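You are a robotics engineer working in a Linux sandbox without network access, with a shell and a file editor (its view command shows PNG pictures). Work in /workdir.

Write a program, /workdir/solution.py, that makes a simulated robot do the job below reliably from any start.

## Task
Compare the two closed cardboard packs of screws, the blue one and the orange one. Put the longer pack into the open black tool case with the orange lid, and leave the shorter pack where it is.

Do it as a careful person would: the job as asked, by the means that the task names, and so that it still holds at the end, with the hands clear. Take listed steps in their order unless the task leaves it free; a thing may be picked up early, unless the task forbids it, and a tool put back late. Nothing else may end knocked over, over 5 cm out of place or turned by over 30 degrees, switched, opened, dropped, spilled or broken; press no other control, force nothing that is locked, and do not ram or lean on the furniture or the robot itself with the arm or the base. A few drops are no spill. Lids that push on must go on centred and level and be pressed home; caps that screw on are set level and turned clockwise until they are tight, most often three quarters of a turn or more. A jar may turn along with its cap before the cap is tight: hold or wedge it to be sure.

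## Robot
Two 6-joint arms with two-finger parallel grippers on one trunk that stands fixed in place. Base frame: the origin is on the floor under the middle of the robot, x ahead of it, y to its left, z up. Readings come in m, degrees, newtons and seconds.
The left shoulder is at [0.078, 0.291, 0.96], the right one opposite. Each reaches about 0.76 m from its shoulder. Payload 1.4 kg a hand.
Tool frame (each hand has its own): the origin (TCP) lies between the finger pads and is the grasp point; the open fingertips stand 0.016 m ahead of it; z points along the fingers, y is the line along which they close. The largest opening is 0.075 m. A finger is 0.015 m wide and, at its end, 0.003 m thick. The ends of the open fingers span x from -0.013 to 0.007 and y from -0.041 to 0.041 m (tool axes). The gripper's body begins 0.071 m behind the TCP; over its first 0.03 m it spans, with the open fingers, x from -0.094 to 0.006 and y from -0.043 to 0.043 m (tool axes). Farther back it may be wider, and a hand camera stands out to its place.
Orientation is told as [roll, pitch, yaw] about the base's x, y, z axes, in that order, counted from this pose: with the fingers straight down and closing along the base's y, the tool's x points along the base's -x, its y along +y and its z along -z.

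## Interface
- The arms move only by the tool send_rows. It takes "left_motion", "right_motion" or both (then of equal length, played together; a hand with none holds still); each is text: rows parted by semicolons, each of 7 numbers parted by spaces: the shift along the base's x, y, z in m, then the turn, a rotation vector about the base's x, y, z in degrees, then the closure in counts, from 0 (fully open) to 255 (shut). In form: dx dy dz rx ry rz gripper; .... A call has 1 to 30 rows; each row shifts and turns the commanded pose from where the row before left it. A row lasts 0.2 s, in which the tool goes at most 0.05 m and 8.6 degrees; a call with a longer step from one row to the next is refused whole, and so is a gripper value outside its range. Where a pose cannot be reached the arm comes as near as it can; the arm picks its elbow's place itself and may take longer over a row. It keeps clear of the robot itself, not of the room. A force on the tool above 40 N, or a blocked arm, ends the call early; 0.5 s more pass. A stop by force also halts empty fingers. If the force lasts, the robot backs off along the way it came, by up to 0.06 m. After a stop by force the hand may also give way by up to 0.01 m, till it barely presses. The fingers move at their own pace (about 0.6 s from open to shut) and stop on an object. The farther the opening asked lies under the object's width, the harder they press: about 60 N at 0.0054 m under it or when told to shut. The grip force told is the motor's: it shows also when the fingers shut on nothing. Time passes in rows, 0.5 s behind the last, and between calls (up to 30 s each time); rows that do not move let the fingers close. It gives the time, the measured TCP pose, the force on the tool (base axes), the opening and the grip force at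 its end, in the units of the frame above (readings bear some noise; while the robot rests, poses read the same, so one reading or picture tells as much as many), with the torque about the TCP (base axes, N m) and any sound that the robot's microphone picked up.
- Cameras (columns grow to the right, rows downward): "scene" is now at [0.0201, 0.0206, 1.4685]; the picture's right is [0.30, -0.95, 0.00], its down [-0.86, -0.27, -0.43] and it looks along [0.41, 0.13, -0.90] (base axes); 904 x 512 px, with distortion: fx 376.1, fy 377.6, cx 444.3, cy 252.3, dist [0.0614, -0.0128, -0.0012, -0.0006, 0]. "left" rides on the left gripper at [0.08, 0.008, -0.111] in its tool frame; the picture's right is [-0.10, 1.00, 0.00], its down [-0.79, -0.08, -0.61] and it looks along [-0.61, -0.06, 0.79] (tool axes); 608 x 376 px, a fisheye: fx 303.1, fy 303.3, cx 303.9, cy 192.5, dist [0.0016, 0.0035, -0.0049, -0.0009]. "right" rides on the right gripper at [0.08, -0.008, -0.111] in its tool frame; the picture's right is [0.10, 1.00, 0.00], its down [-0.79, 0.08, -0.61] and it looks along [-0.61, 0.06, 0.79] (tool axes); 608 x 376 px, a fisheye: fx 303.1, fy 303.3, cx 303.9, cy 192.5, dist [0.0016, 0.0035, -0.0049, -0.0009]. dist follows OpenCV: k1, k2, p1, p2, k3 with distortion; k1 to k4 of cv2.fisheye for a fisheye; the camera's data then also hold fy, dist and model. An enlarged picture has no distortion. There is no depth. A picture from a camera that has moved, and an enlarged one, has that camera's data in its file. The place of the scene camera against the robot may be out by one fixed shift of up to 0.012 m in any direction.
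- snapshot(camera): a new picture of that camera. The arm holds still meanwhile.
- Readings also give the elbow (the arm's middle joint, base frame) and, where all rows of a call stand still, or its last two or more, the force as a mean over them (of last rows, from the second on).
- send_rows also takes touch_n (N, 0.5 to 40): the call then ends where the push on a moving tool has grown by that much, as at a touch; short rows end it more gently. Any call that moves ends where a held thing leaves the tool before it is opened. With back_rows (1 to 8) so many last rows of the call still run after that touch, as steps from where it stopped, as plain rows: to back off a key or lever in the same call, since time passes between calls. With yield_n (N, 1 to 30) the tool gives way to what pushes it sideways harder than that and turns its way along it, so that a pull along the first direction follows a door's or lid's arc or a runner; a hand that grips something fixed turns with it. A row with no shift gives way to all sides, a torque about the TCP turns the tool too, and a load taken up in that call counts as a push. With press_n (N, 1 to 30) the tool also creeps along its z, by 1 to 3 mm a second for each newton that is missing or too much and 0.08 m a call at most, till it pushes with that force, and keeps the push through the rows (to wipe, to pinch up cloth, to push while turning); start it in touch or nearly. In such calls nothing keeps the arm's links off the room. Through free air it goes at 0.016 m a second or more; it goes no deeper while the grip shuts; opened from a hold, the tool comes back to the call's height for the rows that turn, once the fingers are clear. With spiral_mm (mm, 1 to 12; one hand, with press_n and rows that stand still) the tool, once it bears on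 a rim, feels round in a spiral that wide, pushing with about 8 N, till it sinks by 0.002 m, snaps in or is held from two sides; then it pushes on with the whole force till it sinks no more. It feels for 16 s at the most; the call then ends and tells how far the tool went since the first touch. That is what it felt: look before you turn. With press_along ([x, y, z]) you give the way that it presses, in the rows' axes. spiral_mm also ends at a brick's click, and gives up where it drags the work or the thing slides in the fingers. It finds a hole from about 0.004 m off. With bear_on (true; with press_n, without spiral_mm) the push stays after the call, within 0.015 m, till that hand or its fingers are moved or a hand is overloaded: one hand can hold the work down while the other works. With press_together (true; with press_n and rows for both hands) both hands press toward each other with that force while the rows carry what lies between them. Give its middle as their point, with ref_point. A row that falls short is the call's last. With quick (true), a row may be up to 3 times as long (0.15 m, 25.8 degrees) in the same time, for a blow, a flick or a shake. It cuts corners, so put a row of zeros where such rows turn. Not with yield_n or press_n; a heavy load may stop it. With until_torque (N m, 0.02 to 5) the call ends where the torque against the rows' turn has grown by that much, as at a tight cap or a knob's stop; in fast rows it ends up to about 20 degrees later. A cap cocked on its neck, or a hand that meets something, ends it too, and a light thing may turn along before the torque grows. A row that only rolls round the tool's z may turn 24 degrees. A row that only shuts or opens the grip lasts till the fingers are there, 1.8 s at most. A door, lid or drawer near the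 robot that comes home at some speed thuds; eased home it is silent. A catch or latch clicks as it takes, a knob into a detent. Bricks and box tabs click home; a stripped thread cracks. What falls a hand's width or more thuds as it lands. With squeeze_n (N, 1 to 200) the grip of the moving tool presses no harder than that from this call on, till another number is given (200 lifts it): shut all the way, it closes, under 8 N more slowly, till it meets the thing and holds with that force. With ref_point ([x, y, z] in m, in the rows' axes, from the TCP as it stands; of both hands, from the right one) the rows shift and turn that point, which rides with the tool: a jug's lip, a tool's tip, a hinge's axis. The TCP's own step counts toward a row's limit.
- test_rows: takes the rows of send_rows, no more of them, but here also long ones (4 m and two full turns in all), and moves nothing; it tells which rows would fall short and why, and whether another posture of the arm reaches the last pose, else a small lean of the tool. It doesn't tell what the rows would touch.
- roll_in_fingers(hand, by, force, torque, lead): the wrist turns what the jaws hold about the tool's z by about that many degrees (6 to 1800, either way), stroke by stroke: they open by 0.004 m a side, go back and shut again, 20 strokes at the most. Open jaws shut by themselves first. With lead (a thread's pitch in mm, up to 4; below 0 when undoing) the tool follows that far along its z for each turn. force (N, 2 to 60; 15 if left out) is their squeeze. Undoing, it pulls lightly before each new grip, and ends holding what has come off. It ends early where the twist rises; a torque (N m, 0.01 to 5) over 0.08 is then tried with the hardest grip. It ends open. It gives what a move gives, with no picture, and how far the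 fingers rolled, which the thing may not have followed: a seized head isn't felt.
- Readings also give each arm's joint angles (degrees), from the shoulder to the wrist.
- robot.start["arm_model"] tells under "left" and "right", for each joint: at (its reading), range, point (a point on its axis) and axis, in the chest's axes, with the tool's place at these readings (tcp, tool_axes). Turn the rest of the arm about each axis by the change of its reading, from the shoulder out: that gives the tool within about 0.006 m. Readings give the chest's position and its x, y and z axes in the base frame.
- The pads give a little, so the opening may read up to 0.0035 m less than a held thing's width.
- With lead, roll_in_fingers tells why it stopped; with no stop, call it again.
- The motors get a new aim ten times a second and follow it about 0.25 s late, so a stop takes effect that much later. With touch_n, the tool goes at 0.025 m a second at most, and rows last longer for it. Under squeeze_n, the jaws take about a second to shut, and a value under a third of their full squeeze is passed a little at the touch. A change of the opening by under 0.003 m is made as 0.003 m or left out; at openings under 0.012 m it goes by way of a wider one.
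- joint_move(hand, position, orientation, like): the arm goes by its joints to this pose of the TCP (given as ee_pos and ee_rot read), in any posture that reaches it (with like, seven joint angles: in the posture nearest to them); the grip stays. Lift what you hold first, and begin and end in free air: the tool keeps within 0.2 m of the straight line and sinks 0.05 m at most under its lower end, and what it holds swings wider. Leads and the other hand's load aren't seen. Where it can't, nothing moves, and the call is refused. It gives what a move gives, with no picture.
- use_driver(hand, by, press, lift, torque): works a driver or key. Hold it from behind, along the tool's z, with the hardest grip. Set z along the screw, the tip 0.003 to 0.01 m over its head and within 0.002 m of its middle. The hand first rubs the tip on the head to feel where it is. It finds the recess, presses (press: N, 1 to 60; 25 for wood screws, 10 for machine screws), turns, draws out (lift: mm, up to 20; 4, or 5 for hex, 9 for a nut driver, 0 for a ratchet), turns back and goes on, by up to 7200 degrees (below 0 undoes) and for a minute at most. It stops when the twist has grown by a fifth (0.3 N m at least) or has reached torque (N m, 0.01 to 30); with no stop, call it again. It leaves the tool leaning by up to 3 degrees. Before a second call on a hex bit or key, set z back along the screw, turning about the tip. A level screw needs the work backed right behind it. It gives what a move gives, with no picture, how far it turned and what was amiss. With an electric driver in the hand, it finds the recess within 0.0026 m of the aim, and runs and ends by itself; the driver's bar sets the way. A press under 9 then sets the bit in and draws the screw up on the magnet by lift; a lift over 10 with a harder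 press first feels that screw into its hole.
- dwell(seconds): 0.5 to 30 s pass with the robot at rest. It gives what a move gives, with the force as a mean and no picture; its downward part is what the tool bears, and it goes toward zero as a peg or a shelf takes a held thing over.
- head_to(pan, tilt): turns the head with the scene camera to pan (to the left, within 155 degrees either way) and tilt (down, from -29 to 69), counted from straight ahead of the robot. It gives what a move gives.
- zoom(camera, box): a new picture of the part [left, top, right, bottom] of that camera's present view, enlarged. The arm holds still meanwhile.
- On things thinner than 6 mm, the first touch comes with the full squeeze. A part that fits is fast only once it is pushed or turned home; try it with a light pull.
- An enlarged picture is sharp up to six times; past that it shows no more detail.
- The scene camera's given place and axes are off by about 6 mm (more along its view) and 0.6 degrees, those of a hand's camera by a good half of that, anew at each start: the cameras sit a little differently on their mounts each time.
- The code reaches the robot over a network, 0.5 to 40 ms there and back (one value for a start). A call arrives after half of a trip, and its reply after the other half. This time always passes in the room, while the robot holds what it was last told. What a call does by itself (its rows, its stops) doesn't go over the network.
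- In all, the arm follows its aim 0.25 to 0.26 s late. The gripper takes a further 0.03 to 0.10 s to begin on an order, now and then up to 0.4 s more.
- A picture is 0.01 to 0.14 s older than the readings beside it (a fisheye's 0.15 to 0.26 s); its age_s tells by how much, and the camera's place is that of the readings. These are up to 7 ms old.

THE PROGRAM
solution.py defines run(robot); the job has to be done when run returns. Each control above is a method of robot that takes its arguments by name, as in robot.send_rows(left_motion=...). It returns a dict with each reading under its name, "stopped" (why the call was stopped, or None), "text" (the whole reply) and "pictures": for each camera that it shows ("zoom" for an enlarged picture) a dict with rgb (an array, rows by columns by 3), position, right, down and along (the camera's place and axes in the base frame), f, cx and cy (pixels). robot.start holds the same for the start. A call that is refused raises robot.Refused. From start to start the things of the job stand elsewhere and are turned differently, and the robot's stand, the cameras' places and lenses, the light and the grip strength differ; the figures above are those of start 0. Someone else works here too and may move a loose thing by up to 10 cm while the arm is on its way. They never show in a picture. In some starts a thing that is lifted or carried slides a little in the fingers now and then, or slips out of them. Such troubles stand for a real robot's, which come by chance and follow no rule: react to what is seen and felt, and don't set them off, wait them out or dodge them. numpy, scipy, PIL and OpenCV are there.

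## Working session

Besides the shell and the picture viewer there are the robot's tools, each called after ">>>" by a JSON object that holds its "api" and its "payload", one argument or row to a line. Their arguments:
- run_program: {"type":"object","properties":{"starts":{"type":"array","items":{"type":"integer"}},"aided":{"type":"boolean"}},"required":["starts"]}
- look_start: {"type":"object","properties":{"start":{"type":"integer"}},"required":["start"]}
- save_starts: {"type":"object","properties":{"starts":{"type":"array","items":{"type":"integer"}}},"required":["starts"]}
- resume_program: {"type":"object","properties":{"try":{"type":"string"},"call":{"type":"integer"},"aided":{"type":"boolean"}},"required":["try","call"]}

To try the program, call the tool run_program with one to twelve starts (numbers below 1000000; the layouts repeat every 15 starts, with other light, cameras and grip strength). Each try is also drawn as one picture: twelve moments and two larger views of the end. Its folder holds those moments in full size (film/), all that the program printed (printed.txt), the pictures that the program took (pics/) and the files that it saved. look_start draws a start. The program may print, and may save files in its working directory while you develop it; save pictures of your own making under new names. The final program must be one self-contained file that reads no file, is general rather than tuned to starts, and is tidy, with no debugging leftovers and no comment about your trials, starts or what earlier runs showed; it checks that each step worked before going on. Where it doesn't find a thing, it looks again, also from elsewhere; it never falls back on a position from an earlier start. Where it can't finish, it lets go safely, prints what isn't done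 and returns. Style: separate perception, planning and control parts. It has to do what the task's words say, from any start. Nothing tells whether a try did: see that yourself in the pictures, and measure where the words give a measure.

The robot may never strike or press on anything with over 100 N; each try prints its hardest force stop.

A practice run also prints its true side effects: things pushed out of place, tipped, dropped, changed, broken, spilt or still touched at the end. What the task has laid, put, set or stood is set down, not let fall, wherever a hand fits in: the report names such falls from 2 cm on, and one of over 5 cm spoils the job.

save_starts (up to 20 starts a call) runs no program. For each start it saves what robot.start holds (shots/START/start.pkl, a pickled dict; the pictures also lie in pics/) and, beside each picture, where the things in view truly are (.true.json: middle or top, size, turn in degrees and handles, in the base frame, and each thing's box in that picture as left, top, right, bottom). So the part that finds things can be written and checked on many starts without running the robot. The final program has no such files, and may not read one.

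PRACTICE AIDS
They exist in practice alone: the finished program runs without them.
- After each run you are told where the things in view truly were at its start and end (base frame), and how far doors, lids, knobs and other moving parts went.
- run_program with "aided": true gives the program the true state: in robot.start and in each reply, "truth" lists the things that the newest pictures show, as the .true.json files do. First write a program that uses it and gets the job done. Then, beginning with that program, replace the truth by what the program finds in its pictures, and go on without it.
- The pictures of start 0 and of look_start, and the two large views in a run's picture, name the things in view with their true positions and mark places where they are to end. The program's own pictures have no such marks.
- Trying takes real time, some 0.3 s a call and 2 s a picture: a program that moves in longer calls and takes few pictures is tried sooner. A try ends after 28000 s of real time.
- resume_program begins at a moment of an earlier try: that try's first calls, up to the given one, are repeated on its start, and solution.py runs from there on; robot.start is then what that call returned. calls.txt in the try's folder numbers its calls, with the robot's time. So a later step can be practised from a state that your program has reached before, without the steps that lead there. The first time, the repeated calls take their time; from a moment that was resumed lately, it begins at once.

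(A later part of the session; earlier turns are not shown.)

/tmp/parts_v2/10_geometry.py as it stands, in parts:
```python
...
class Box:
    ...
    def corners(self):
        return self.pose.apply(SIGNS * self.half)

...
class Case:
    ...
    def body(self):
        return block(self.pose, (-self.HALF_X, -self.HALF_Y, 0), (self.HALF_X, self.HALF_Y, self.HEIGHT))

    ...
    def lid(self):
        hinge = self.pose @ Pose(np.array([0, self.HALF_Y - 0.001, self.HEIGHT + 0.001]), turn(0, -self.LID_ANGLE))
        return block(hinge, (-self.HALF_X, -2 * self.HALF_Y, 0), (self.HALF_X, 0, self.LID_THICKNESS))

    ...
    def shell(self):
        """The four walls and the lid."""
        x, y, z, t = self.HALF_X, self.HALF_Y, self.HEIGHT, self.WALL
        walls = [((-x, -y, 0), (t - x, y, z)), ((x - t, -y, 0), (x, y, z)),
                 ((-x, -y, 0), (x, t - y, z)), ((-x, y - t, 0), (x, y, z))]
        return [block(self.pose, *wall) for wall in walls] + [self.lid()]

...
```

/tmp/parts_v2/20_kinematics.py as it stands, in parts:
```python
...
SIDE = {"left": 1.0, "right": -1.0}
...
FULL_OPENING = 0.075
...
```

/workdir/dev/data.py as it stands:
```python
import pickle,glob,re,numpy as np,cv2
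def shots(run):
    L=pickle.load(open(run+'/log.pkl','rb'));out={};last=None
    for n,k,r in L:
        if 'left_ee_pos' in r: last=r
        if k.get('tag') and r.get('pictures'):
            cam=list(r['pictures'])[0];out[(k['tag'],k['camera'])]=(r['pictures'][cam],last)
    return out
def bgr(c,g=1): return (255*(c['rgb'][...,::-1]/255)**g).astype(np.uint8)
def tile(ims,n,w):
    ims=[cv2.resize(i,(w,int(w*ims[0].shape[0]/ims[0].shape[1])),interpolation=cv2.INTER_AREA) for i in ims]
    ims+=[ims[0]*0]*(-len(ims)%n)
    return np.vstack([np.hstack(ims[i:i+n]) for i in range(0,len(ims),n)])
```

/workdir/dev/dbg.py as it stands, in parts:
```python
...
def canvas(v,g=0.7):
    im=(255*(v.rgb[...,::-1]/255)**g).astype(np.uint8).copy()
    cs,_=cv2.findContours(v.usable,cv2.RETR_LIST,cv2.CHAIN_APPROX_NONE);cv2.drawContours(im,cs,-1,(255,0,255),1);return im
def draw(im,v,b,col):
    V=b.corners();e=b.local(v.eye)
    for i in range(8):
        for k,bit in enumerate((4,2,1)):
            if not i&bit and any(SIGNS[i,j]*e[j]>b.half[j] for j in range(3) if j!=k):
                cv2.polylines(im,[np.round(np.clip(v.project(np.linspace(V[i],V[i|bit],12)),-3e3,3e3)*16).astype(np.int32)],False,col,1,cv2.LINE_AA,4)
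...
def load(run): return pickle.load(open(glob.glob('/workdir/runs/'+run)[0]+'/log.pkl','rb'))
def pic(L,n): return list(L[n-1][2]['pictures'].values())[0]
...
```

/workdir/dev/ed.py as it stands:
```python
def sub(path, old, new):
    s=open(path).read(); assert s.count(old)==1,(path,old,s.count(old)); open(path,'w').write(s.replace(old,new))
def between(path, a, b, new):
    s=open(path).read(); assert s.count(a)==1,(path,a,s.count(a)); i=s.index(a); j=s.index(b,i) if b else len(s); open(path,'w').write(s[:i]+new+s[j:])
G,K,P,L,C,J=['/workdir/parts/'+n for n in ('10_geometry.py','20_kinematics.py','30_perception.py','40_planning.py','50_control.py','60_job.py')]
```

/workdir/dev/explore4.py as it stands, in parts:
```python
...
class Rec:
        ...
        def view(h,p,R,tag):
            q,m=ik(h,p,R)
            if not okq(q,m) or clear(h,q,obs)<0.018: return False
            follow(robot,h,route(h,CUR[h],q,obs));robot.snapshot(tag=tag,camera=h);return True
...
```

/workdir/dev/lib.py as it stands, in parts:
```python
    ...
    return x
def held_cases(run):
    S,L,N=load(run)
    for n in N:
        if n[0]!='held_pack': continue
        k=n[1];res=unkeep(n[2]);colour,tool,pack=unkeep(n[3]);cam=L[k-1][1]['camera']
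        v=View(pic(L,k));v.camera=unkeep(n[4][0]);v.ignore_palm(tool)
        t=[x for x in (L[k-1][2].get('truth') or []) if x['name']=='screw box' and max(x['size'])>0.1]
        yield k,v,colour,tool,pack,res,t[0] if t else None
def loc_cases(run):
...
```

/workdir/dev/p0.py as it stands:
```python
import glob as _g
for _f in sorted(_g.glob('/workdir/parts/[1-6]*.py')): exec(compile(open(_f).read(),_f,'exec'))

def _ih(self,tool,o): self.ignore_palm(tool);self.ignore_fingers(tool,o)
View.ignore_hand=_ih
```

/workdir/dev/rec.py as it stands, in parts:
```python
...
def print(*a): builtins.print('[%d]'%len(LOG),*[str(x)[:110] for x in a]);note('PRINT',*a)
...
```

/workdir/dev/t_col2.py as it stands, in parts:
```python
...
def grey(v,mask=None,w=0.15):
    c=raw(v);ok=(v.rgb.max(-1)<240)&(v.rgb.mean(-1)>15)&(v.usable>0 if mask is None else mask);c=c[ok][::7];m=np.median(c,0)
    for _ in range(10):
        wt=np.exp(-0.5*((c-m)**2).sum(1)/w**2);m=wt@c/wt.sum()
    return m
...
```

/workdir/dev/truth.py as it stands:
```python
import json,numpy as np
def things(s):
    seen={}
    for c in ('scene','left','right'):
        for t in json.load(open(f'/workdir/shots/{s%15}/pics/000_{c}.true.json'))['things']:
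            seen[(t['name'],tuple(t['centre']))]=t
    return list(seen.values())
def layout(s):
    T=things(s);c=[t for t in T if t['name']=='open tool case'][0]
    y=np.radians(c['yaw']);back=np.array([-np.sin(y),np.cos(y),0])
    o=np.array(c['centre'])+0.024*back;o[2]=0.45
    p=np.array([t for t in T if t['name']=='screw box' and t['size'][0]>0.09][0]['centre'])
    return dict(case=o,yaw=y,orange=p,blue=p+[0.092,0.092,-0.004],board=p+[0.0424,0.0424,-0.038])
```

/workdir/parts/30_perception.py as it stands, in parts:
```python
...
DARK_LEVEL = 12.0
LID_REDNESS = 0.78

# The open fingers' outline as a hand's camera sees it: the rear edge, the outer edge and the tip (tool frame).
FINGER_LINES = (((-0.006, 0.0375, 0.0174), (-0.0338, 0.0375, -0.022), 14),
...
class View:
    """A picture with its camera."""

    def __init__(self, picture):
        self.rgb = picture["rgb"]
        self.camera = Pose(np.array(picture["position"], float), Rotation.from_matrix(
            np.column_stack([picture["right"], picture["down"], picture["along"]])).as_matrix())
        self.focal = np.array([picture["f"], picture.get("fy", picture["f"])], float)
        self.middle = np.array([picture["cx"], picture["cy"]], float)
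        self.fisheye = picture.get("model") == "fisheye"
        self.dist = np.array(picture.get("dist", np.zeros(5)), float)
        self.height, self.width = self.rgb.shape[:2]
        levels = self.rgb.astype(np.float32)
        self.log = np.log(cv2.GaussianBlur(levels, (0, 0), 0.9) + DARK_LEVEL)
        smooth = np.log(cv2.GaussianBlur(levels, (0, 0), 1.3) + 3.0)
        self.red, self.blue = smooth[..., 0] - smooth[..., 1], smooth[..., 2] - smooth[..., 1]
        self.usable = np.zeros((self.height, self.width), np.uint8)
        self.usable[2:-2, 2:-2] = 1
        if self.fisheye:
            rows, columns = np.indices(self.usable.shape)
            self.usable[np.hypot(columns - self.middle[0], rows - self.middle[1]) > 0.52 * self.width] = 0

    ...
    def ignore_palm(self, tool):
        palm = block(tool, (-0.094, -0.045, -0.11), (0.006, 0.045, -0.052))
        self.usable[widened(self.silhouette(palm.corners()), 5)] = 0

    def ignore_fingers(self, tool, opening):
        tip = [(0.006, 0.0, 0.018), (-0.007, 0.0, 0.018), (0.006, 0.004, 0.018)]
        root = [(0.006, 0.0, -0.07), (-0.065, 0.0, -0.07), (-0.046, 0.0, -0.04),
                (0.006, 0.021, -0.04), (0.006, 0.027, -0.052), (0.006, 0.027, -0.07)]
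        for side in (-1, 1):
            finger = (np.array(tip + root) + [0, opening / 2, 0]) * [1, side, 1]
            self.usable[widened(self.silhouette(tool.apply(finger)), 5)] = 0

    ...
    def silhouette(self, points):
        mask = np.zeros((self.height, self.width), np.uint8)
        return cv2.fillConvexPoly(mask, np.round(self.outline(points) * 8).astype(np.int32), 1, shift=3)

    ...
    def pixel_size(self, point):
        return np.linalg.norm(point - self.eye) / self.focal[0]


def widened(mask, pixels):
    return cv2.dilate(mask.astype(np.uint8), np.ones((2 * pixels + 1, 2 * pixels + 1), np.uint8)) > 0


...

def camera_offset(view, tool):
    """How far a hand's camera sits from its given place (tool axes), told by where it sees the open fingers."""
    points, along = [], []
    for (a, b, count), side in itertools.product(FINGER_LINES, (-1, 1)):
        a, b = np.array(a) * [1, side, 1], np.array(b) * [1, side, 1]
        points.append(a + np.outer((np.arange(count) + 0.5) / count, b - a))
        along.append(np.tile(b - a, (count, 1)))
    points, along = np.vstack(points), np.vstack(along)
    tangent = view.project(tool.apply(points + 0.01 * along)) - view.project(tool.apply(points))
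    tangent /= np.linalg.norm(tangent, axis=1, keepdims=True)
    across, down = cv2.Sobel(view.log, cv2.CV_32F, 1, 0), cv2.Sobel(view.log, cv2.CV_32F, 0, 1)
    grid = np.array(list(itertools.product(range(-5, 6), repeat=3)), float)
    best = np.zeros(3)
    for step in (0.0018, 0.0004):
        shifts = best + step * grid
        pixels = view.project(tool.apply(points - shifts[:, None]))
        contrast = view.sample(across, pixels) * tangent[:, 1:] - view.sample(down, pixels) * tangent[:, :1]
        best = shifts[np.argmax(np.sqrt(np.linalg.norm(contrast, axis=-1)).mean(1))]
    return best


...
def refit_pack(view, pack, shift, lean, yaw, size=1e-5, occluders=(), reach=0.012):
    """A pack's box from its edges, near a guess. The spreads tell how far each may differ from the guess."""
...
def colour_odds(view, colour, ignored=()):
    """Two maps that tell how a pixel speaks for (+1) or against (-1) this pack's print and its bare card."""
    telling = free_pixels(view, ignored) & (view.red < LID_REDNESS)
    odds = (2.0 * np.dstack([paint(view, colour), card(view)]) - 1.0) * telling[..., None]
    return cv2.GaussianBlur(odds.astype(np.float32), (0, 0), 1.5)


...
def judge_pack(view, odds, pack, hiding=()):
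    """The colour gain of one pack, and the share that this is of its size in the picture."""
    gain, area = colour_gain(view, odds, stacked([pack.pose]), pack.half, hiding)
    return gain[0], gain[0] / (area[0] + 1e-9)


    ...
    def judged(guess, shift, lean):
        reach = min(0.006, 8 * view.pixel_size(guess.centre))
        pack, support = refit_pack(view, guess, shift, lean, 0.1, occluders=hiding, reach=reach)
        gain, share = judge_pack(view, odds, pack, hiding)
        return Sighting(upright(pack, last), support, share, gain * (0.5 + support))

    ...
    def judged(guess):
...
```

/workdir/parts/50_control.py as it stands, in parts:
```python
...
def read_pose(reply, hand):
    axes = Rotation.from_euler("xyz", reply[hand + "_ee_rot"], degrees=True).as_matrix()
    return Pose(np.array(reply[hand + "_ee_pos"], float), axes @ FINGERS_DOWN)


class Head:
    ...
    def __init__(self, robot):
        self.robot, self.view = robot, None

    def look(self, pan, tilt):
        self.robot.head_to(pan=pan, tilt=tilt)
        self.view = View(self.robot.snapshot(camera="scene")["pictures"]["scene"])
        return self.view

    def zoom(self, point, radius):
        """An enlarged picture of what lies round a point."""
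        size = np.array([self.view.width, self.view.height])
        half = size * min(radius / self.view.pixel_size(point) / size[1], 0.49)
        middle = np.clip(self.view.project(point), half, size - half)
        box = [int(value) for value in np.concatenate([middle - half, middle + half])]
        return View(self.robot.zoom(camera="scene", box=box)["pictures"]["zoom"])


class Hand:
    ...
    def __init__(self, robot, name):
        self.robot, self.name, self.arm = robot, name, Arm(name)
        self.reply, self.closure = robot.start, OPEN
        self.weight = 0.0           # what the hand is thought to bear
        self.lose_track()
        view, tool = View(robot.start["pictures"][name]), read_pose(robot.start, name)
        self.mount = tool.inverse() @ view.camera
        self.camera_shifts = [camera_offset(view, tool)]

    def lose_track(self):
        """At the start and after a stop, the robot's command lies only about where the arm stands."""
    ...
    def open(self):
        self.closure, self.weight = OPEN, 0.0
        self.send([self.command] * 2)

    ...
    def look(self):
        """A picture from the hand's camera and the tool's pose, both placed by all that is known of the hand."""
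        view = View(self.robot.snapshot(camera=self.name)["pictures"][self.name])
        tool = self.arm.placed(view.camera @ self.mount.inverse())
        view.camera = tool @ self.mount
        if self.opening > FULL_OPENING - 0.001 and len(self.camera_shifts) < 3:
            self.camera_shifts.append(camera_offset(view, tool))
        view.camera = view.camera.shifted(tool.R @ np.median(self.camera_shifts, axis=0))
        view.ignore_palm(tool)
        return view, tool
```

View /workdir/runs/032_start143/film.png

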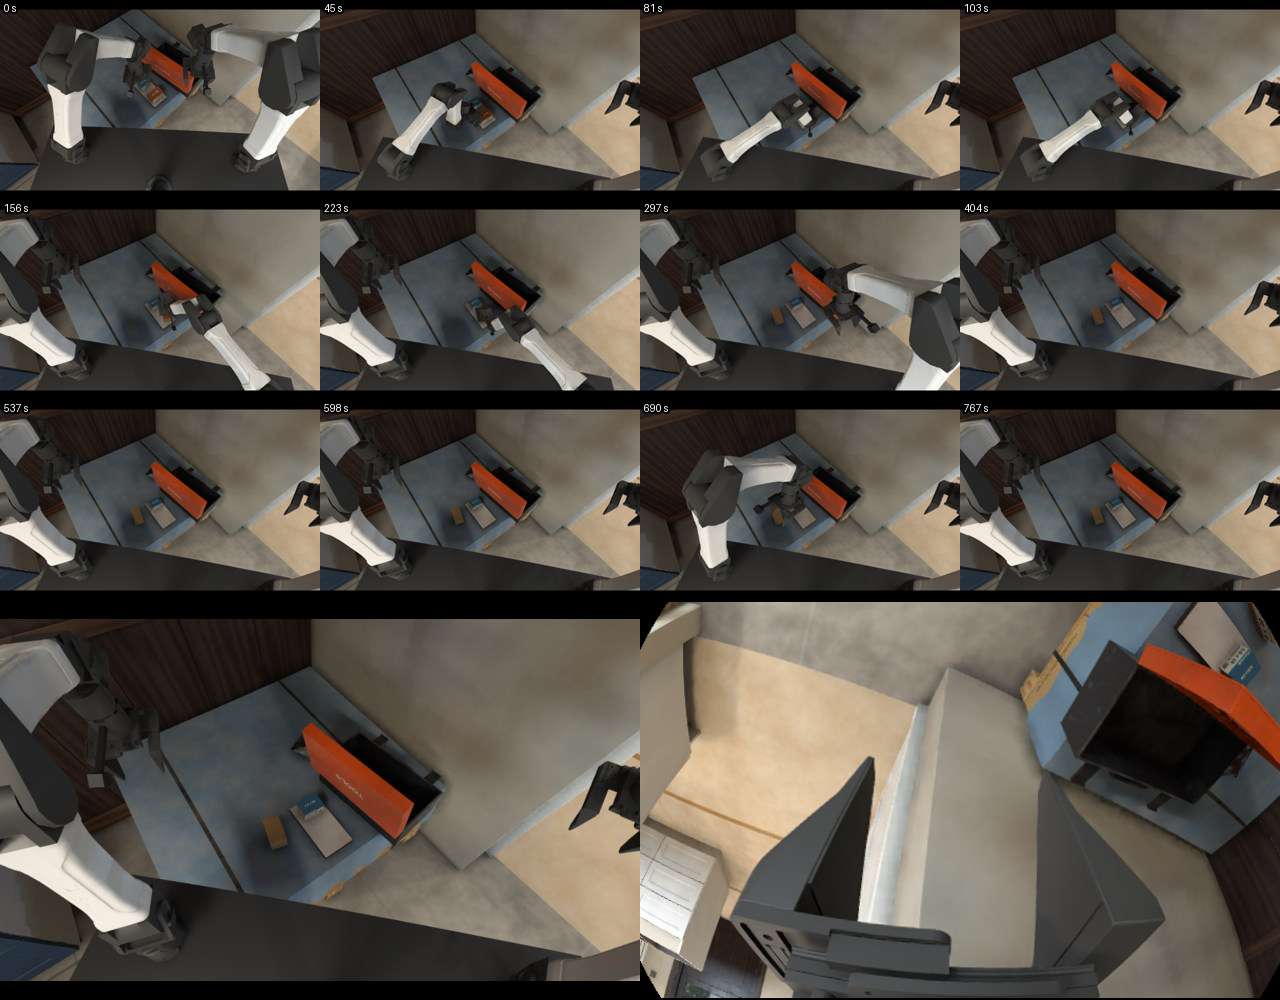

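```bash
cd /workdir; grep '   send' runs/032_start143/debug.txt | awk -F'[][]' '($2>=66 && $2<=76) || ($2>=96 && $2<=108)' | cut -c1-330; cat > /tmp/a.py <<'E'
exec(open('/workdir/dev/lib.py').read())
S,L,N=load('032_start143')
for k in (73,104,105):
    print(k,L[k-1][0]);print(L[k-1][2]['text'][:900])
E
python /tmp/a.py; cat dev/dbg.py
```

```text
[66]    send r 6 lag [-0.2 -0.5  0.4 -0.2 -0.2 -0. ] q105,38 tcp [501.9  35.3 510. ] miss [ 0.6 -0.   0.7] W0.0 Fz 5 op 75.1 0N  
[67]    send r 5 lag [ 0.  -0.8  1.2 -1.1  0.5  0.2] q105,37 tcp [501.7  34.9 509.8] miss [0.4 0.4 0.6] W0.0 Fz 3 op 58.7 28N  
[68]    send r 8 lag [ 0.  -0.  -0.3  0.   0.2  0. ] q92,54 tcp [501.3  34.  560.2] miss [ 0.4  0.9 -0.4] W5.1 Fz -9 op 58.7 28N  
[73]    send r 37 lag [0. 0. 0. 0. 0. 0.] q80,56 tcp [523.8 102.1 658.1] miss [0.4 0.2 0.5] W0.0 Fz -3 op 18.9 0N stopped in row 5 (right hand): the held thing left the tool; the commanded pose is now the measured one 
[75]    send r 2 lag [-0.1 -0.1  0.   0.   0.1  0. ] q81,56 tcp [523.2 102.6 657.8] miss [ 1.  -0.3  0.8] W0.0 Fz -0 op 75.1 0N  
[96]    send r 4 lag [-0.   0.1 -0.4  0.2 -0.2 -0.1] q100,63 tcp [494.7  53.7 516.1] miss [ 0.1 -0.8 -0.3] W0.0 Fz 4 op 75.1 0N  
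[97]    send r 4 lag [-0.   0.  -0.2  0.1 -0.2 -0. ] q102,58 tcp [500.7  56.  510.8] miss [-0.5 -0.   0.2] W0.0 Fz 4 op 75.1 0N  
[98]    send r 5 lag [ 0.1  0.  -0.3 -0.2  0.2  0.2] q102,58 tcp [499.   55.5 509.2] miss [1.3 0.4 1.8] W0.0 Fz 3 op 58.9 27N  
[99]    send r 7 lag [ 0.1 -0.4  0.5 -0.   0.2  0.2] q91,71 tcp [500.4  56.3 557.7] miss [-1.4 -0.8  1.5] W5.1 Fz -10 op 58.9 28N  
[104]    send r 36 lag [0. 0. 0. 0. 0. 0.] q60,68 tcp [566.4 152.2 857.3] miss [ 0.  -0.  -0.1] W0.0 Fz 0 op 24.5 0N stopped in row 13 (right hand): the held thing left the tool; the commanded pose is now the measured one 
[106]    send r 2 lag [0. 0. 0. 0. 0. 0.] q60,68 tcp [566.7 151.9 857.4] miss [-0.3  0.3 -0.2] W0.0 Fz -0 op 74.9 0N  
[108]    send r 21 lag [ 0.1 -0.1  0.5 -0.2  0.2 -0.5] q15,90 tcp [ 349.9 -436.6  975.2] miss [-1.3  0.2 -1.5] W0.0 Fz 1 op 74.9 0N  
73 send_rows
time_s: 160.8
left_ee_pos: [0.3463, 0.4345, 0.9678]
left_ee_rot: [-0.2, -5.0, 25.1]
left_wrist_force: [0.6, 0.1, 0.2]
left_moment: [-0.04, 0.01, -0.01]
left_opening: 0.0749
left_grasp_force: 0.1
left_joint angles: [-25.2, 14.7, 0.0, 90.0, 70.3, 89.8, -0.1]
left_elbow: [0.139, 0.337, 1.2151]
right_ee_pos: [0.5198, 0.1036, 0.6535]
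right_ee_rot: [2.1, -40.0, 28.9]
right_wrist_force: [1.8, 3.2, -3.2]
right_moment: [0.1, -0.09, 0.04]
right_opening: 0.0189
right_grasp_force: 0.0
right_joint angles: [42.3, 80.5, 0.0, 56.2, 3.6, 96.5, 10.3]
right_elbow: [0.267, -0.1109, 1.0029]
right joints allow a turn about the tool's z of: [110.0, -130.0]
chest position: [0.0, -0.0001, 0.9602]
chest axes: [[1.0, 0.0, 0.0], [0.0, 1.0, 0.0], [0.0, 0.0, 1.0]]
head pan, tilt: [10.0, 58.0]
stopped in row 5 (right hand): the held thing left the tool; the commanded pose is now the measured one
104 send_rows
time_s: 233.6
left_ee_pos: [0.3462, 0.4344, 0.9678]
left_ee_rot: [-0.2, -5.0, 25.1]
left_wrist_force: [-0.5, -0.2, 0.2]
left_moment: [0.02, 0.0, -0.02]
left_opening: 0.0749
left_grasp_force: 0.0
left_joint angles: [-25.2, 14.7, 0.0, 90.1, 70.3, 89.8, -0.1]
left_elbow: [0.139, 0.337, 1.2151]
right_ee_pos: [0.5657, 0.1544, 0.8499]
right_ee_rot: [-7.9, -65.9, 49.1]
right_wrist_force: [-0.5, -0.5, 0.2]
right_moment: [0.0, 0.0, -0.02]
right_opening: 0.0245
right_grasp_force: 0.1
right_joint angles: [42.6, 60.0, 0.0, 68.3, -14.4, 92.0, -2.7]
right_elbow: [0.243, -0.132, 1.0919]
right joints allow a turn about the tool's z of: [120.0, -110.0]
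chest position: [0.0, -0.0001, 0.9602]
chest axes: [[1.0, 0.0, 0.0], [0.0, 1.0, 0.0], [0.0, 0.0, 1.0]]
head pan, tilt: [10.0, 58.0]
stopped in row 13 (right hand): the held thing left the tool; the commanded pose is now the measured one
105 dwell
time_s: 235.1
left_ee_pos: [0.3462, 0.4344, 0.9678]
left_ee_rot: [-0.2, -5.0, 25.1]
left_wrist_force: [1.2, 0.1, 0.6]
left_mean force: [0.04, -0.07, 0.02]
left_moment: [0.03, 0.03, 0.0]
left_opening: 0.0749
left_grasp_force: 0.1
left_joint angles: [-25.2, 14.7, 0.0, 90.1, 70.3, 89.8, -0.1]
left_elbow: [0.139, 0.337, 1.2151]
right_ee_pos: [0.566, 0.1541, 0.85]
right_ee_rot: [-7.9, -65.9, 49.1]
right_wrist_force: [-0.4, 0.2, -0.7]
right_mean force: [-0.31, 0.04, -0.1]
right_moment: [-0.02, -0.01, -0.03]
right_opening: 0.0
right_grasp_force: 10.1
right_joint angles: [42.6, 60.0, 0.0, 68.3, -14.4, 92.0, -2.7]
right_elbow: [0.243, -0.132, 1.0919]
chest position: [0.0, -0.0001, 0.9602]
chest axes: [[1.0, 0.0, 0.0], [0.0, 1.0, 0.0], [0.0, 0.0, 1.0]]
head pan, tilt: [10.0, 58.0]
import sys;sys.path.insert(0,'/workdir/dev')
exec(open('/workdir/dev/p0.py').read())
from data import *
from truth import layout
np.set_printoptions(precision=3,suppress=True,linewidth=170)
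def mkview(c,last,cam):
    v=View(c)
    if cam=='scene': return v
    v.tool=Pose(np.array(last[cam+'_ee_pos']),Rotation.from_euler('xyz',last[cam+'_ee_rot'],degrees=True).as_matrix()@FINGERS_DOWN)
    v.camera=v.camera.shifted(v.tool.R@camera_offset(v,v.tool));v.ignore_hand(v.tool,last[cam+'_opening'])
    return v
def yawof(P,per=360): return (np.degrees(np.arctan2(P.R[1,0],P.R[0,0]))+per/2)%per-per/2
def canvas(v,g=0.7):
    im=(255*(v.rgb[...,::-1]/255)**g).astype(np.uint8).copy()
    cs,_=cv2.findContours(v.usable,cv2.RETR_LIST,cv2.CHAIN_APPROX_NONE);cv2.drawContours(im,cs,-1,(255,0,255),1);return im
def draw(im,v,b,col):
    V=b.corners();e=b.local(v.eye)
    for i in range(8):
        for k,bit in enumerate((4,2,1)):
            if not i&bit and any(SIGNS[i,j]*e[j]>b.half[j] for j in range(3) if j!=k):
                cv2.polylines(im,[np.round(np.clip(v.project(np.linspace(V[i],V[i|bit],12)),-3e3,3e3)*16).astype(np.int32)],False,col,1,cv2.LINE_AA,4)
def truth(s):
    l=layout(s)
    return Case(level_pose(l['case'],l['yaw'])),Box(level_pose(l['orange'],-np.pi/4),np.array([.0505,.03,.029])),Box(level_pose(l['blue'],-np.pi/4),np.array([.0425,.03,.025]))
def run_of(s): return glob.glob('/workdir/runs/00[78]_start%d'%s)[0]
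import pickle
def load(run): return pickle.load(open(glob.glob('/workdir/runs/'+run)[0]+'/log.pkl','rb'))
def pic(L,n): return list(L[n-1][2]['pictures'].values())[0]
def last_reading(L,n):
    return [r for _,_,r in L[:n] if 'left_ee_pos' in r][-1]
```

```bash
cd /workdir; cat > /tmp/a.py <<'E'
exec(open('/workdir/dev/lib.py').read())
S,L,N=load('032_start143')
ims=[]
for k in (79,81,110,112):
    ims.append(cv2.resize((255*(pic(L,k)['rgb'][...,::-1]/255)**0.7).astype(np.uint8),(760,430)))
    print(k,L[k-1][0],[(t['name'],t.get('centre'),t.get('size'),t.get('yaw'),t.get('tilt')) for t in L[k-1][2].get('truth') or []])
cv2.imwrite('/tmp/h.png',np.vstack([np.hstack(ims[:2]),np.hstack(ims[2:])]))
E
python /tmp/a.py
```

```text
79 snapshot [('screw box', [0.497, 0.06, 0.497], [0.101, 0.06, 0.058], 28.0, 0), ('open tool case', [0.728, -0.116, 0.515], [0.4, 0.268, 0.13], 52.0, 0)]
81 zoom [('screw box', [0.497, 0.06, 0.497], [0.101, 0.06, 0.058], 28.0, 0), ('open tool case', [0.728, -0.116, 0.515], [0.4, 0.268, 0.13], 52.0, 0)]
110 snapshot []
112 zoom []
```

View /tmp/h.png

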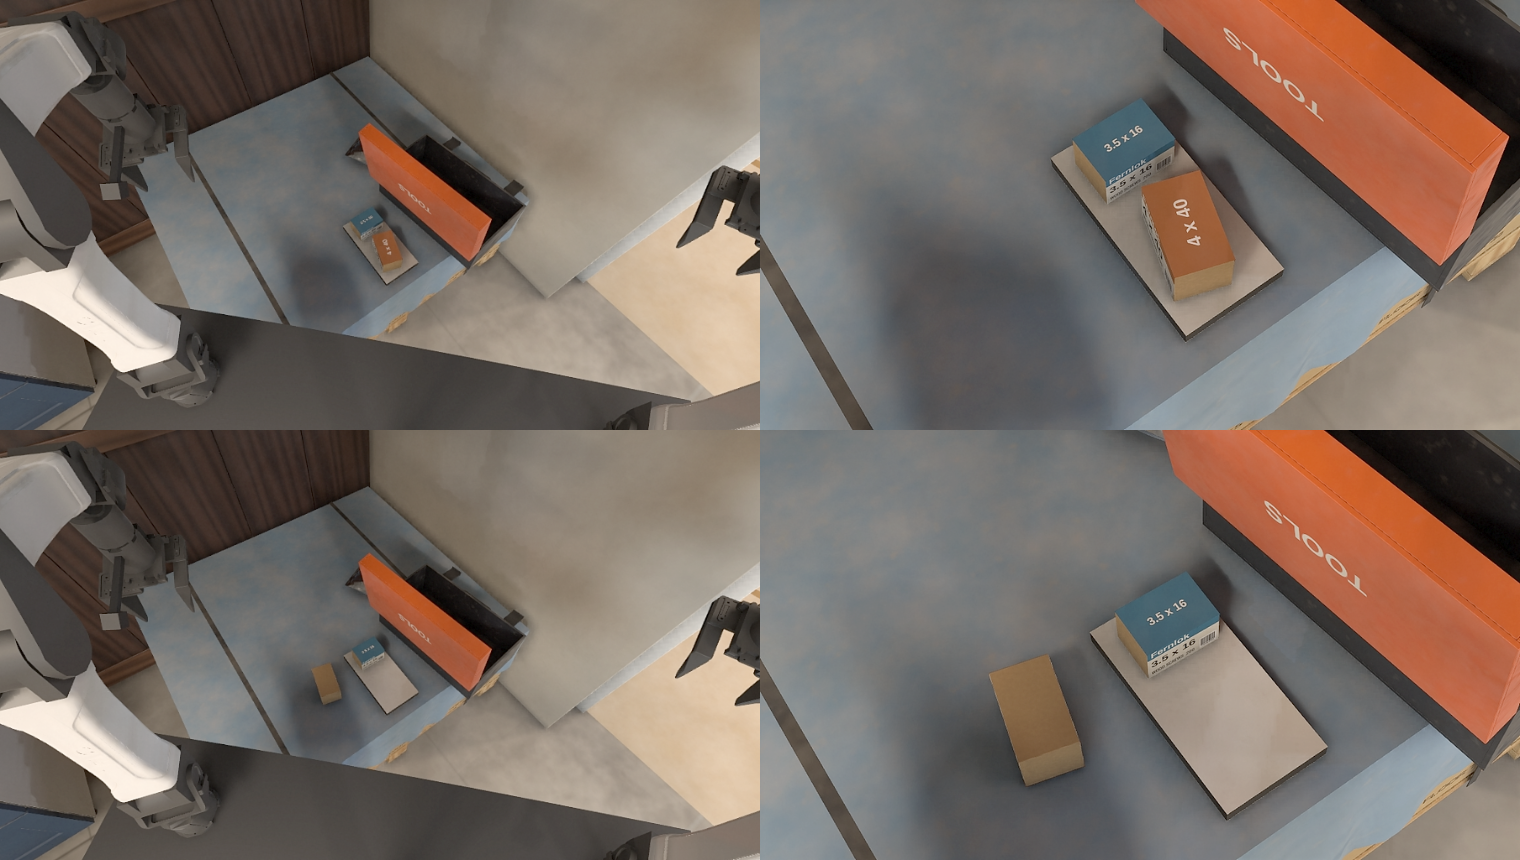

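```bash
cd /workdir; cat dev/t_col2.py; echo ------; cat dev/t_col.py; echo -----; cat dev/t_loc.py; cat dev/p0.py
```

```text
exec(open('/workdir/dev/t_col.py').read().split("rows=[]")[0])
def raw(v):
    sm=np.log(cv2.GaussianBlur(v.rgb.astype(np.float32),(0,0),1.3)+3.0);return np.dstack([sm[...,0]-sm[...,1],sm[...,2]-sm[...,1]])
def grey(v,mask=None,w=0.15):
    c=raw(v);ok=(v.rgb.max(-1)<240)&(v.rgb.mean(-1)>15)&(v.usable>0 if mask is None else mask);c=c[ok][::7];m=np.median(c,0)
    for _ in range(10):
        wt=np.exp(-0.5*((c-m)**2).sum(1)/w**2);m=wt@c/wt.sum()
    return m
NOM={'card':np.array([.24,-.43]),'orange':np.array([.58,-.63]),'blue':np.array([-.55,.20])}
H=[];Sx=[];seen=set()
for d in sorted(glob.glob('/workdir/runs/03[02]_*')+glob.glob('/workdir/runs/014_*')):
    run=d.split('/')[-1];st=int(run.split('start')[1])
    if st in seen: continue
    seen.add(st);S,L,N=load(run);done=set();cols={}
    for n in N:
        if n[0]=='measure_pack' and n[2] is not None:
            v=View(pic(L,n[1]));v.red,v.blue=np.moveaxis(raw(v),-1,0);cols[n[3][0]]=face(v,unkeep(n[2]),2,1)[:2]-NOM[n[3][0]]
        if n[0]=='register' and n[2] is not None and len(n[2][-1])==2:
            k=n[1];cam=L[k-1][1]['camera']
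            if cam in done: continue
            done.add(cam);v=View(pic(L,k));v.red,v.blue=np.moveaxis(raw(v),-1,0);v.camera=unkeep(n[4][0]);tool=unkeep(n[3])[0];r=unkeep(n[2])
            u=v.usable.copy();v.ignore_hand(tool,0.075);hand=(v.usable==0)&(u>0)
            seen_=tool@r[0].inverse() if len(r)==3 else tool@tool.nudged(np.zeros(3),r[1]).inverse()
            O,B=[Box(seen_@r[-1][c].pose,r[-1][c].half) for c in ('orange','blue')]
            end=face(v,O,0,1);end=face(v,O,0,-1) if end is None else end
            t=np.array([end[:2]-NOM['card'],face(v,O,2,1)[:2]-NOM['orange'],face(v,B,2,1,[O])[:2]-NOM['blue']])
            v0=View(S['pictures'][cam]);u=v0.usable.copy();v0.ignore_hand(read_pose(S,cam),0.075);h0=cv2.erode(((v0.usable==0)&(u>0)).astype(np.uint8),np.ones((15,15)))>0
            H.append((st,t,[grey(v,cv2.erode(hand.astype(np.uint8),np.ones((15,15)))>0,0.06),grey(v),grey(v0,h0,0.06),grey(v0),grey(v,None,0.07)]))
    v0=View(S['pictures']['scene']);v1=View([r for n,k,r in L if n=='snapshot'][0]['pictures']['scene'])
    low=np.zeros(v1.usable.shape,bool);low[-60:-3,300:600]=True
    Sx.append((st,np.array([cols['orange'],cols['blue']]),[grey(v0),grey(v1),grey(v0,None,0.07),grey(v1,None,0.07),grey(v1,low,0.06)]))
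for name,D in (('hand',H),('head',Sx)):
    T=np.array([t for _,t,_ in D]);print(name,'raw mean',T.mean(0).ravel(),'sd',T.std(0).ravel(),'max',np.abs(T-T.mean(0)).max(0).ravel())
    for j in range(len(D[0][2])):
        p=np.array([g[j] for _,_,g in D]);R=T-p[:,None];print('  pred',j,'mean',p.mean(0),'sd',R.std(0).ravel(),'max',np.abs(R-R.mean(0)).max(0).ravel())
------
exec(open('/workdir/dev/lib.py').read())
def face(v,b,axis,sign,occ=()):
    g=np.array(list(itertools.product(np.linspace(-.8,.8,12),repeat=2)));P=np.insert(g,axis,sign,1)*b.half
    if sign*b.local(v.eye)[axis]<b.half[axis]+0.25*np.linalg.norm(v.eye-b.centre): return None
    W=b.pose.apply(P);ok=v.shows(W)
    for o in occ: ok&=~o.hides(v.eye,W)
    if ok.sum()<60: return None
    px=v.project(W[ok]);return np.array([np.median(v.sample(a,px[None])) for a in (v.red,v.blue,v.log.mean(-1))])
def f(x): return '   -     -    - ' if x is None else '%5.2f %5.2f %4.0f'%(x[0],x[1],np.exp(x[2])-12)
rows=[]
seen=set()
for d in sorted(glob.glob('/workdir/runs/03[02]_*')+glob.glob('/workdir/runs/014_*')):
    run=d.split('/')[-1];st=int(run.split('start')[1])
    if st in seen: continue
    seen.add(st);S,L,N=load(run);done=set()
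    for n in N:
        if n[0]=='register' and n[2] is not None and len(n[2][-1])==2:
            k=n[1];cam=L[k-1][1]['camera']
            if cam in done: continue
            done.add(cam);v=View(pic(L,k));v.camera=unkeep(n[4][0]);tool=unkeep(n[3])[0];r=unkeep(n[2])
            v.ignore_hand(tool,0.075);hand=v.usable==0
            if len(r)==3: seen_=tool@r[0].inverse()
            else: seen_=tool@tool.nudged(np.zeros(3),r[1]).inverse()
            O,B=[Box(seen_@r[-1][c].pose,r[-1][c].half) for c in ('orange','blue')]
            end=face(v,O,0,1);end=face(v,O,0,-1) if end is None else end
            palm=v.silhouette(block(tool,(-0.09,-0.04,-0.11),(0.0,0.04,-0.066)).corners())>0;palm[-3:]=False
            lev=v.rgb[palm].astype(float).mean(0)+3;pl=np.array([np.log(lev[0]/lev[1]),np.log(lev[2]/lev[1]),np.log(lev.mean()+9)])
            allm=np.array([v.red.mean(),v.blue.mean(),v.log.mean()])
            print('%4d %s'%(st,cam[0]),'| card',f(end),'| orange',f(face(v,O,2,1)),'| blue',f(face(v,B,2,1,[O])),'| palm',f(pl),'| all',f(allm))
-----
exec(open('/workdir/dev/t_held.py').read().split("if __name__")[0])
def loc_cases(run):
    S,L,N=load(run)
    for n in N:
        if n[0]!='locate_pack': continue
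        k=n[1];res=unkeep(n[2]);colour,last,case,other,radius=unkeep(n[3]);cam=L[k-1][1]['camera']
        v=View(pic(L,k));v.camera=unkeep(n[4][0])
        if cam!='scene':
            r=last_reading(L,k);v0=View(pic(L,k));t0=read_pose(r,cam);t=v.camera@v0.camera.inverse()@t0
            v.ignore_hand(t.shifted(-t.R@camera_offset(v0,t0)) if r[cam+'_opening']>0.074 else t,r[cam+'_opening'])
        yield k,v,colour,last,case,other,radius,res
if __name__=='__main__':
    ims=[]
    for k,v,colour,last,case,other,radius,res in loc_cases(sys.argv[1]):
        if str(k) in sys.argv[2:] and colour=='orange':
            im=canvas(v);draw(im,v,last,(0,255,0));draw(im,v,case.body(),(255,255,0));draw(im,v,other,(255,255,0))
            if res is not None: draw(im,v,res,(0,0,255))
            o=colour_odds(v,colour,[case.lid(),other]);od=np.dstack([0*o[...,0],(o[...,1]>0)*255,(o[...,0]>0)*255]).astype(np.uint8)
            ims.append(cv2.resize(np.hstack([im,od]),(1216,376)))
    cv2.imwrite('/tmp/h.png',np.vstack(ims))
import glob as _g
for _f in sorted(_g.glob('/workdir/parts/[1-6]*.py')): exec(compile(open(_f).read(),_f,'exec'))

def _ih(self,tool,o): self.ignore_palm(tool);self.ignore_fingers(tool,o)
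View.ignore_hand=_ih
```

```bash
cd /workdir; OMP_NUM_THREADS=1 timeout 500 python dev/t_col2.py 2>&1 | tail -40; ls runs | tail -50 | tr '\n' ' '
```

```text
hand raw mean [-0.002 -0.     0.003  0.002  0.003 -0.002] sd [0.051 0.051 0.055 0.062 0.053 0.033] max [0.147 0.125 0.18  0.18  0.153 0.092]
  pred 0 mean [ 0.032 -0.052] sd [0.023 0.038 0.025 0.047 0.024 0.013] max [0.072 0.139 0.055 0.178 0.046 0.037]
  pred 1 mean [ 0.011 -0.042] sd [0.055 0.06  0.051 0.068 0.063 0.053] max [0.12  0.139 0.122 0.161 0.127 0.106]
  pred 2 mean [ 0.016 -0.038] sd [0.026 0.04  0.028 0.047 0.034 0.019] max [0.068 0.137 0.051 0.176 0.097 0.051]
  pred 3 mean [ 0.018 -0.045] sd [0.041 0.056 0.046 0.061 0.037 0.036] max [0.094 0.157 0.084 0.196 0.083 0.075]
  pred 4 mean [ 0.024 -0.06 ] sd [0.076 0.078 0.073 0.085 0.087 0.077] max [0.148 0.169 0.159 0.164 0.168 0.141]
head raw mean [0.011 0.01  0.015 0.006] sd [0.039 0.043 0.052 0.037] max [0.095 0.081 0.113 0.081]
  pred 0 mean [ 0.057 -0.077] sd [0.03  0.038 0.03  0.019] max [0.073 0.092 0.091 0.05 ]
  pred 1 mean [ 0.058 -0.078] sd [0.027 0.031 0.033 0.014] max [0.059 0.077 0.078 0.03 ]
  pred 2 mean [ 0.045 -0.069] sd [0.03  0.041 0.029 0.021] max [0.068 0.1   0.084 0.048]
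  pred 3 mean [ 0.054 -0.081] sd [0.025 0.03  0.033 0.015] max [0.053 0.079 0.071 0.026]
  pred 4 mean [ 0.019 -0.016] sd [0.028 0.038 0.03  0.012] max [0.062 0.091 0.068 0.025]
012_start1 013_start4 014_start0 014_start4 014_start8 015_start8 016_start8 017_start8 018_start8 019_start8 020_start8 021_start8 022_start4 023_start4 024_start8 025_start4 026_start4 027_start4 028_start4 029_start4 030_start105 030_start106 030_start107 030_start108 030_start109 030_start110 030_start111 030_start112 030_start113 030_start114 030_start115 030_start116 031_start106 031_start107 031_start110 031_start112 031_start114 031_start115 032_start105 032_start113 032_start114 032_start117 032_start118 032_start119 032_start120 032_start122 032_start123 032_start128 032_start135 032_start143 
```

```bash
cd /workdir; cp -r parts /tmp/parts_v3; cat > /tmp/e.py <<'E'
exec(open('/workdir/dev/ed.py').read())
sub(P,'''LID_REDNESS = 0.78
''','''LID_REDNESS = 0.78
GREY = np.array([0.03, -0.055])     # the red and the blue of grey things in a workshop's light
''')
sub(P,'''    """A picture with its camera."""

    def __init__(self, picture):''','''    """A picture with its camera. Red and blue are logarithms of their ratios to green, less the camera's cast."""

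    def __init__(self, picture, cast=(0.0, 0.0)):''')
sub(P,'''        self.red, self.blue = smooth[..., 0] - smooth[..., 1], smooth[..., 2] - smooth[..., 1]
''','''        self.red = smooth[..., 0] - smooth[..., 1] - float(cast[0])
        self.blue = smooth[..., 2] - smooth[..., 1] - float(cast[1])
''')
sub(P,'''def camera_offset(view, tool):''','''def colour_cast(view, where):
    """A camera's cast, by the commonest colour in a part of its picture that is mostly grey."""
    where = where & (view.rgb.max(-1) < 240) & (view.rgb.mean(-1) > 15)
    if where.sum() < 1000:
        return np.zeros(2)
    colours = np.column_stack([view.red[where], view.blue[where]])[::7]
    commonest = np.median(colours, axis=0)
    for _ in range(10):
        weights = np.exp(-0.5 * ((colours - commonest) ** 2).sum(1) / 0.065 ** 2) + 1e-9
        commonest = weights @ colours / weights.sum()
    return commonest - GREY


def gripper_cast(view, tool):
    """The cast of a hand's camera, by the grey gripper in its picture."""
    lit = view.usable > 0
    view.ignore_palm(tool)
    view.ignore_fingers(tool, FULL_OPENING)
    return colour_cast(view, lit & ~widened(view.usable, 7))


def camera_offset(view, tool):''')
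sub(C,'''        self.robot, self.view = robot, None

''','''        self.robot, self.view = robot, View(robot.start["pictures"]["scene"])
        self.cast = colour_cast(self.view, self.view.usable > 0)

''')
sub(C,'''View(self.robot.snapshot(camera="scene")["pictures"]["scene"])''','''View(self.robot.snapshot(camera="scene")["pictures"]["scene"], self.cast)''')
sub(C,'''View(self.robot.zoom(camera="scene", box=box)["pictures"]["zoom"])''','''View(self.robot.zoom(camera="scene", box=box)["pictures"]["zoom"], self.cast)''')
sub(C,'''        self.camera_shifts = [camera_offset(view, tool)]
''','''        self.camera_shifts = [camera_offset(view, tool)]
        self.cast = gripper_cast(view, tool)
''')
sub(C,'''View(self.robot.snapshot(camera=self.name)["pictures"][self.name])''','''View(self.robot.snapshot(camera=self.name)["pictures"][self.name], self.cast)''')
E
python /tmp/e.py
python - <<'E'
s=open('/workdir/dev/lib.py').read()
s=s.replace("def held_cases(run):","""def casts(S):
    v=View(S['pictures']['scene']);c={'scene':colour_cast(v,v.usable>0)}
    for h in SIDE: c[h]=gripper_cast(View(S['pictures'][h]),read_pose(S,h))
    return c
def held_cases(run):""")
s=s.replace("S,L,N=load(run)\n","S,L,N=load(run);CA=casts(S)\n").replace("v=View(pic(L,k));v.camera","v=View(pic(L,k),CA[cam]);v.camera")
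open('/workdir/dev/lib.py','w').write(s)
E
cat > dev/t_loc2.py <<'E'
exec(open('/workdir/dev/lib.py').read())
# judged(last) only, for all logged locate calls; with the true place if known
for d in sorted(sum([glob.glob('/workdir/runs/'+a) for a in sys.argv[1:]],[])):
    run=d.split('/')[-1];S,L,N=load(run);out=[]
    for k,v,colour,last,case,other,radius,res in loc_cases(run):
        if k>125: break
        hiding=case.shell()+[other];odds=colour_odds(v,colour,[case.lid(),other])
        g=res if res is not None else last
        pack,sup=refit_pack(v,g,0.004,0.02,0.1,occluders=hiding,reach=min(0.006,8*v.pixel_size(g.centre)));gain,sh=judge_pack(v,odds,pack,hiding)
        if sup+sh<1.3: out.append('%d%s%s%s %.2f/%.2f'%(k,L[k-1][1]['camera'][0],colour[0],'' if res is not None else '!',sup,sh))
    print(run,{k:np.round(c,2) for k,c in casts(S).items()}['left'],' | '.join(out))
E
OMP_NUM_THREADS=1 python dev/t_loc2.py '032_*' '030_*'
```

```text
030_start105 [-0.02  0.03] 50rb 0.85/0.25 | 53lb 0.83/0.39 | 89rb 0.93/0.24 | 92lb 0.85/0.39
030_start106 [ 0.01 -0.02] 59lo 0.62/0.61
030_start107 [-0.05  0.09] 14lb 0.75/0.49 | 18lb 0.79/0.48
030_start108 [-0.02  0.02] 56lo! 1.00/0.25
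030_start109 [-0.03  0.07] 
030_start110 [-0.01 -0.01] 
030_start111 [0.06 0.03] 17lb 0.72/0.58 | 56lo 0.78/0.47
030_start112 [-0.05  0.03] 14lb 0.69/0.55 | 18lb 0.70/0.52
030_start113 [-0.04  0.05] 15lb 0.74/0.52 | 73lb 0.87/0.38 | 77lb 0.88/0.38
030_start114 [ 0.05 -0.06] 15lb 0.67/0.51 | 19lb 0.75/0.49 | 42so 0.64/0.62 | 44lb 0.86/0.44 | 46lb! 0.69/0.20 | 50lb! 0.70/0.17 | 68so 0.57/0.59 | 72lb! 0.69/0.16 | 76lb! 0.69/0.12 | 120lo! 1.00/0.20
030_start115 [0.03 0.01] 59lo 0.67/0.50
030_start116 [-0.06  0.07] 18lb 0.75/0.51
032_start105 [-0.02  0.03] 50rb! 0.83/0.22 | 96ro 0.88/0.34
032_start113 [-0.04  0.05] 15lb 0.60/0.55 | 49lo 0.69/0.57 | 52lo 0.66/0.49 | 56rb! 0.71/0.17 | 106ro 0.68/0.37
032_start114 [ 0.05 -0.06] 15lb 0.78/0.48 | 19lb 0.74/0.49 | 64lo! 0.48/0.03
032_start117 [0.01 0.01] 18lb 0.74/0.49 | 63lo 0.65/0.33
032_start118 [ 0.02 -0.03] 14lb 0.73/0.54 | 17lb 0.72/0.53 | 56lo 0.64/0.51
032_start119 [0.03 0.01] 12lb 0.72/0.57 | 14lb 0.73/0.50 | 17lb 0.72/0.50
032_start120 [-0.1   0.03] 50rb 0.89/0.28 | 52rb! 0.95/0.00 | 55rb! 0.93/0.00
032_start122 [-0.18  0.12] 70lb! 0.82/0.44 | 70lo 0.76/0.27 | 82lb! 0.81/0.46 | 82lo! 0.31/0.63
032_start123 [-0.05  0.01] 13lb 0.72/0.55 | 56lo! 1.00/0.24
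032_start128 [-0.    0.01] 15lb 0.64/0.53 | 19lb 0.72/0.50 | 50lb! 0.67/0.05 | 50lo 0.69/0.37 | 53lo! 0.30/-0.30 | 109ro 0.69/0.29
032_start135 [-0.02  0.02] 51rb! 0.83/0.23 | 100ro 0.90/0.38
032_start143 [ 0.   -0.01] 51lb! 0.66/0.05 | 51lo 0.93/0.36 | 83rb! 0.84/0.19 | 85rb! 0.83/-0.01 | 89rb! 0.74/-0.00 | 112so! 0.33/-0.16 | 113so! 0.32/-0.16 | 115lo! 0.11/-0.11 | 118rb 0.69/0.55 | 118ro! 0.43/-0.36 | 121lo! 0.44/-0.00 | 123lo! 0.00/-0.01
```

```bash
cd /workdir; cat > dev/t_loc.py <<'E'
exec(open('/workdir/dev/lib.py').read())
# args: run:call:colour ...
ims=[]
for a in sys.argv[1:]:
    run,kk,c=a.split(':')
    for k,v,colour,last,case,other,radius,res in loc_cases(run):
        if str(k)==kk and colour[0]==c:
            im=canvas(v);draw(im,v,last,(0,255,0));draw(im,v,case.body(),(255,255,0));draw(im,v,other,(255,255,0))
            if res is not None: draw(im,v,res,(0,0,255))
            o=colour_odds(v,colour,[case.lid(),other]);od=np.dstack([0*o[...,0],(o[...,1]>0)*255,(o[...,0]>0)*255]).astype(np.uint8)
            ims.append(cv2.resize(np.hstack([im,od]),(1216,376)));print(a,np.round([np.median(x[v.silhouette(last.corners()[1::2])>0]) for x in (v.red,v.blue,v.rgb.mean(-1))],2));break
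cv2.imwrite('/tmp/h.png',np.vstack(ims))
E
python dev/t_loc.py 032_start120:52:b 032_start128:53:o 032_start114:64:o; grep -v '   send' runs/032_start128/debug.txt | awk -F'[][]' '$2>=36 && $2<=60' | grep -v refit_case | cut -c1-200
```

```text
032_start120:52:b [-0.23  0.1  72.  ]
032_start128:53:o [ 0.46 -0.47 61.67]
032_start114:64:o [ 0.6  -0.61 74.33]
[36]       TRUTH ('screw box', 0.101) [491.  42. 523.] 23.0 2
[37]       TRUTH ('screw box', 0.101) [492.  41. 506.] 23.0 3
[38]       TRUTH ('screw box', 0.101) [491.  42. 502.] 23.0 3
[39]       TRUTH ('screw box', 0.101) [492.  41. 499.] 23.0 3
[41]       TRUTH ('screw box', 0.101) [496.  40. 498.] 22.0 2
[50] register 0.6s shift [ 1.4 -0.3 -0.6] twist [-0.4 -0.3  0.1] case [711.  -92.6 448.1] 53.2 support ['73 0.60', '108 0.64', '113 0.96']
[50] locate_pack 0.7s blue None
[50] locate_pack 1.3s orange [506.9  63.2 486.1] yaw 120.0 lean 8.5 moved [  9.8  10.9 -12.4] sup 0.68 sh 0.37
[50] plan_route 1.8s ok
[51] choose_plan 7.6s left case=False margin 14.0 grip [-0.   0.   8.5] tilt 49 goal [506.9  63.2 478. ] yaw -158 lean 0
[51] plan_route 0.0s ok
[53] register 0.6s shift [-0.6 -0.3 -2.3] twist [ 0.8 -0.9  0.8] case [711.  -91.9 448.7] 53.1 support ['81 0.91', '102 0.97', '126 0.35']
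[53] locate_pack 0.0s blue [581.  147.3 492. ] yaw 135.1 lean 0.2 moved [-0.6  0.2  0.4] sup 0.94 sh 0.70
[53] locate_pack 1.4s orange None
[53] PRINT Setback: the pack is not where it was
[53] plan_route 0.0s ok
[56] find_case 0.2s [709.6 -92.  448.4] 52.3
[58] locate_pack 3.0s blue [591.  151.6 484. ] yaw 135.2 lean 3.7 moved [10.   4.4 -7.9] sup 0.93 sh 0.57
[58] locate_pack 4.2s orange [495.   46.1 503.3] yaw -158.9 lean 5.9 moved [-14.1 -18.6  17.8] sup 0.79 sh 0.87
[58] choose_plan 4.7s right case=True margin 11.5 grip [ 1.7 -0.  14.8] tilt 28 goal [ 621.3 -184.2  493. ] yaw -126 lean 9
[59] plan_route 1.7s ok
```

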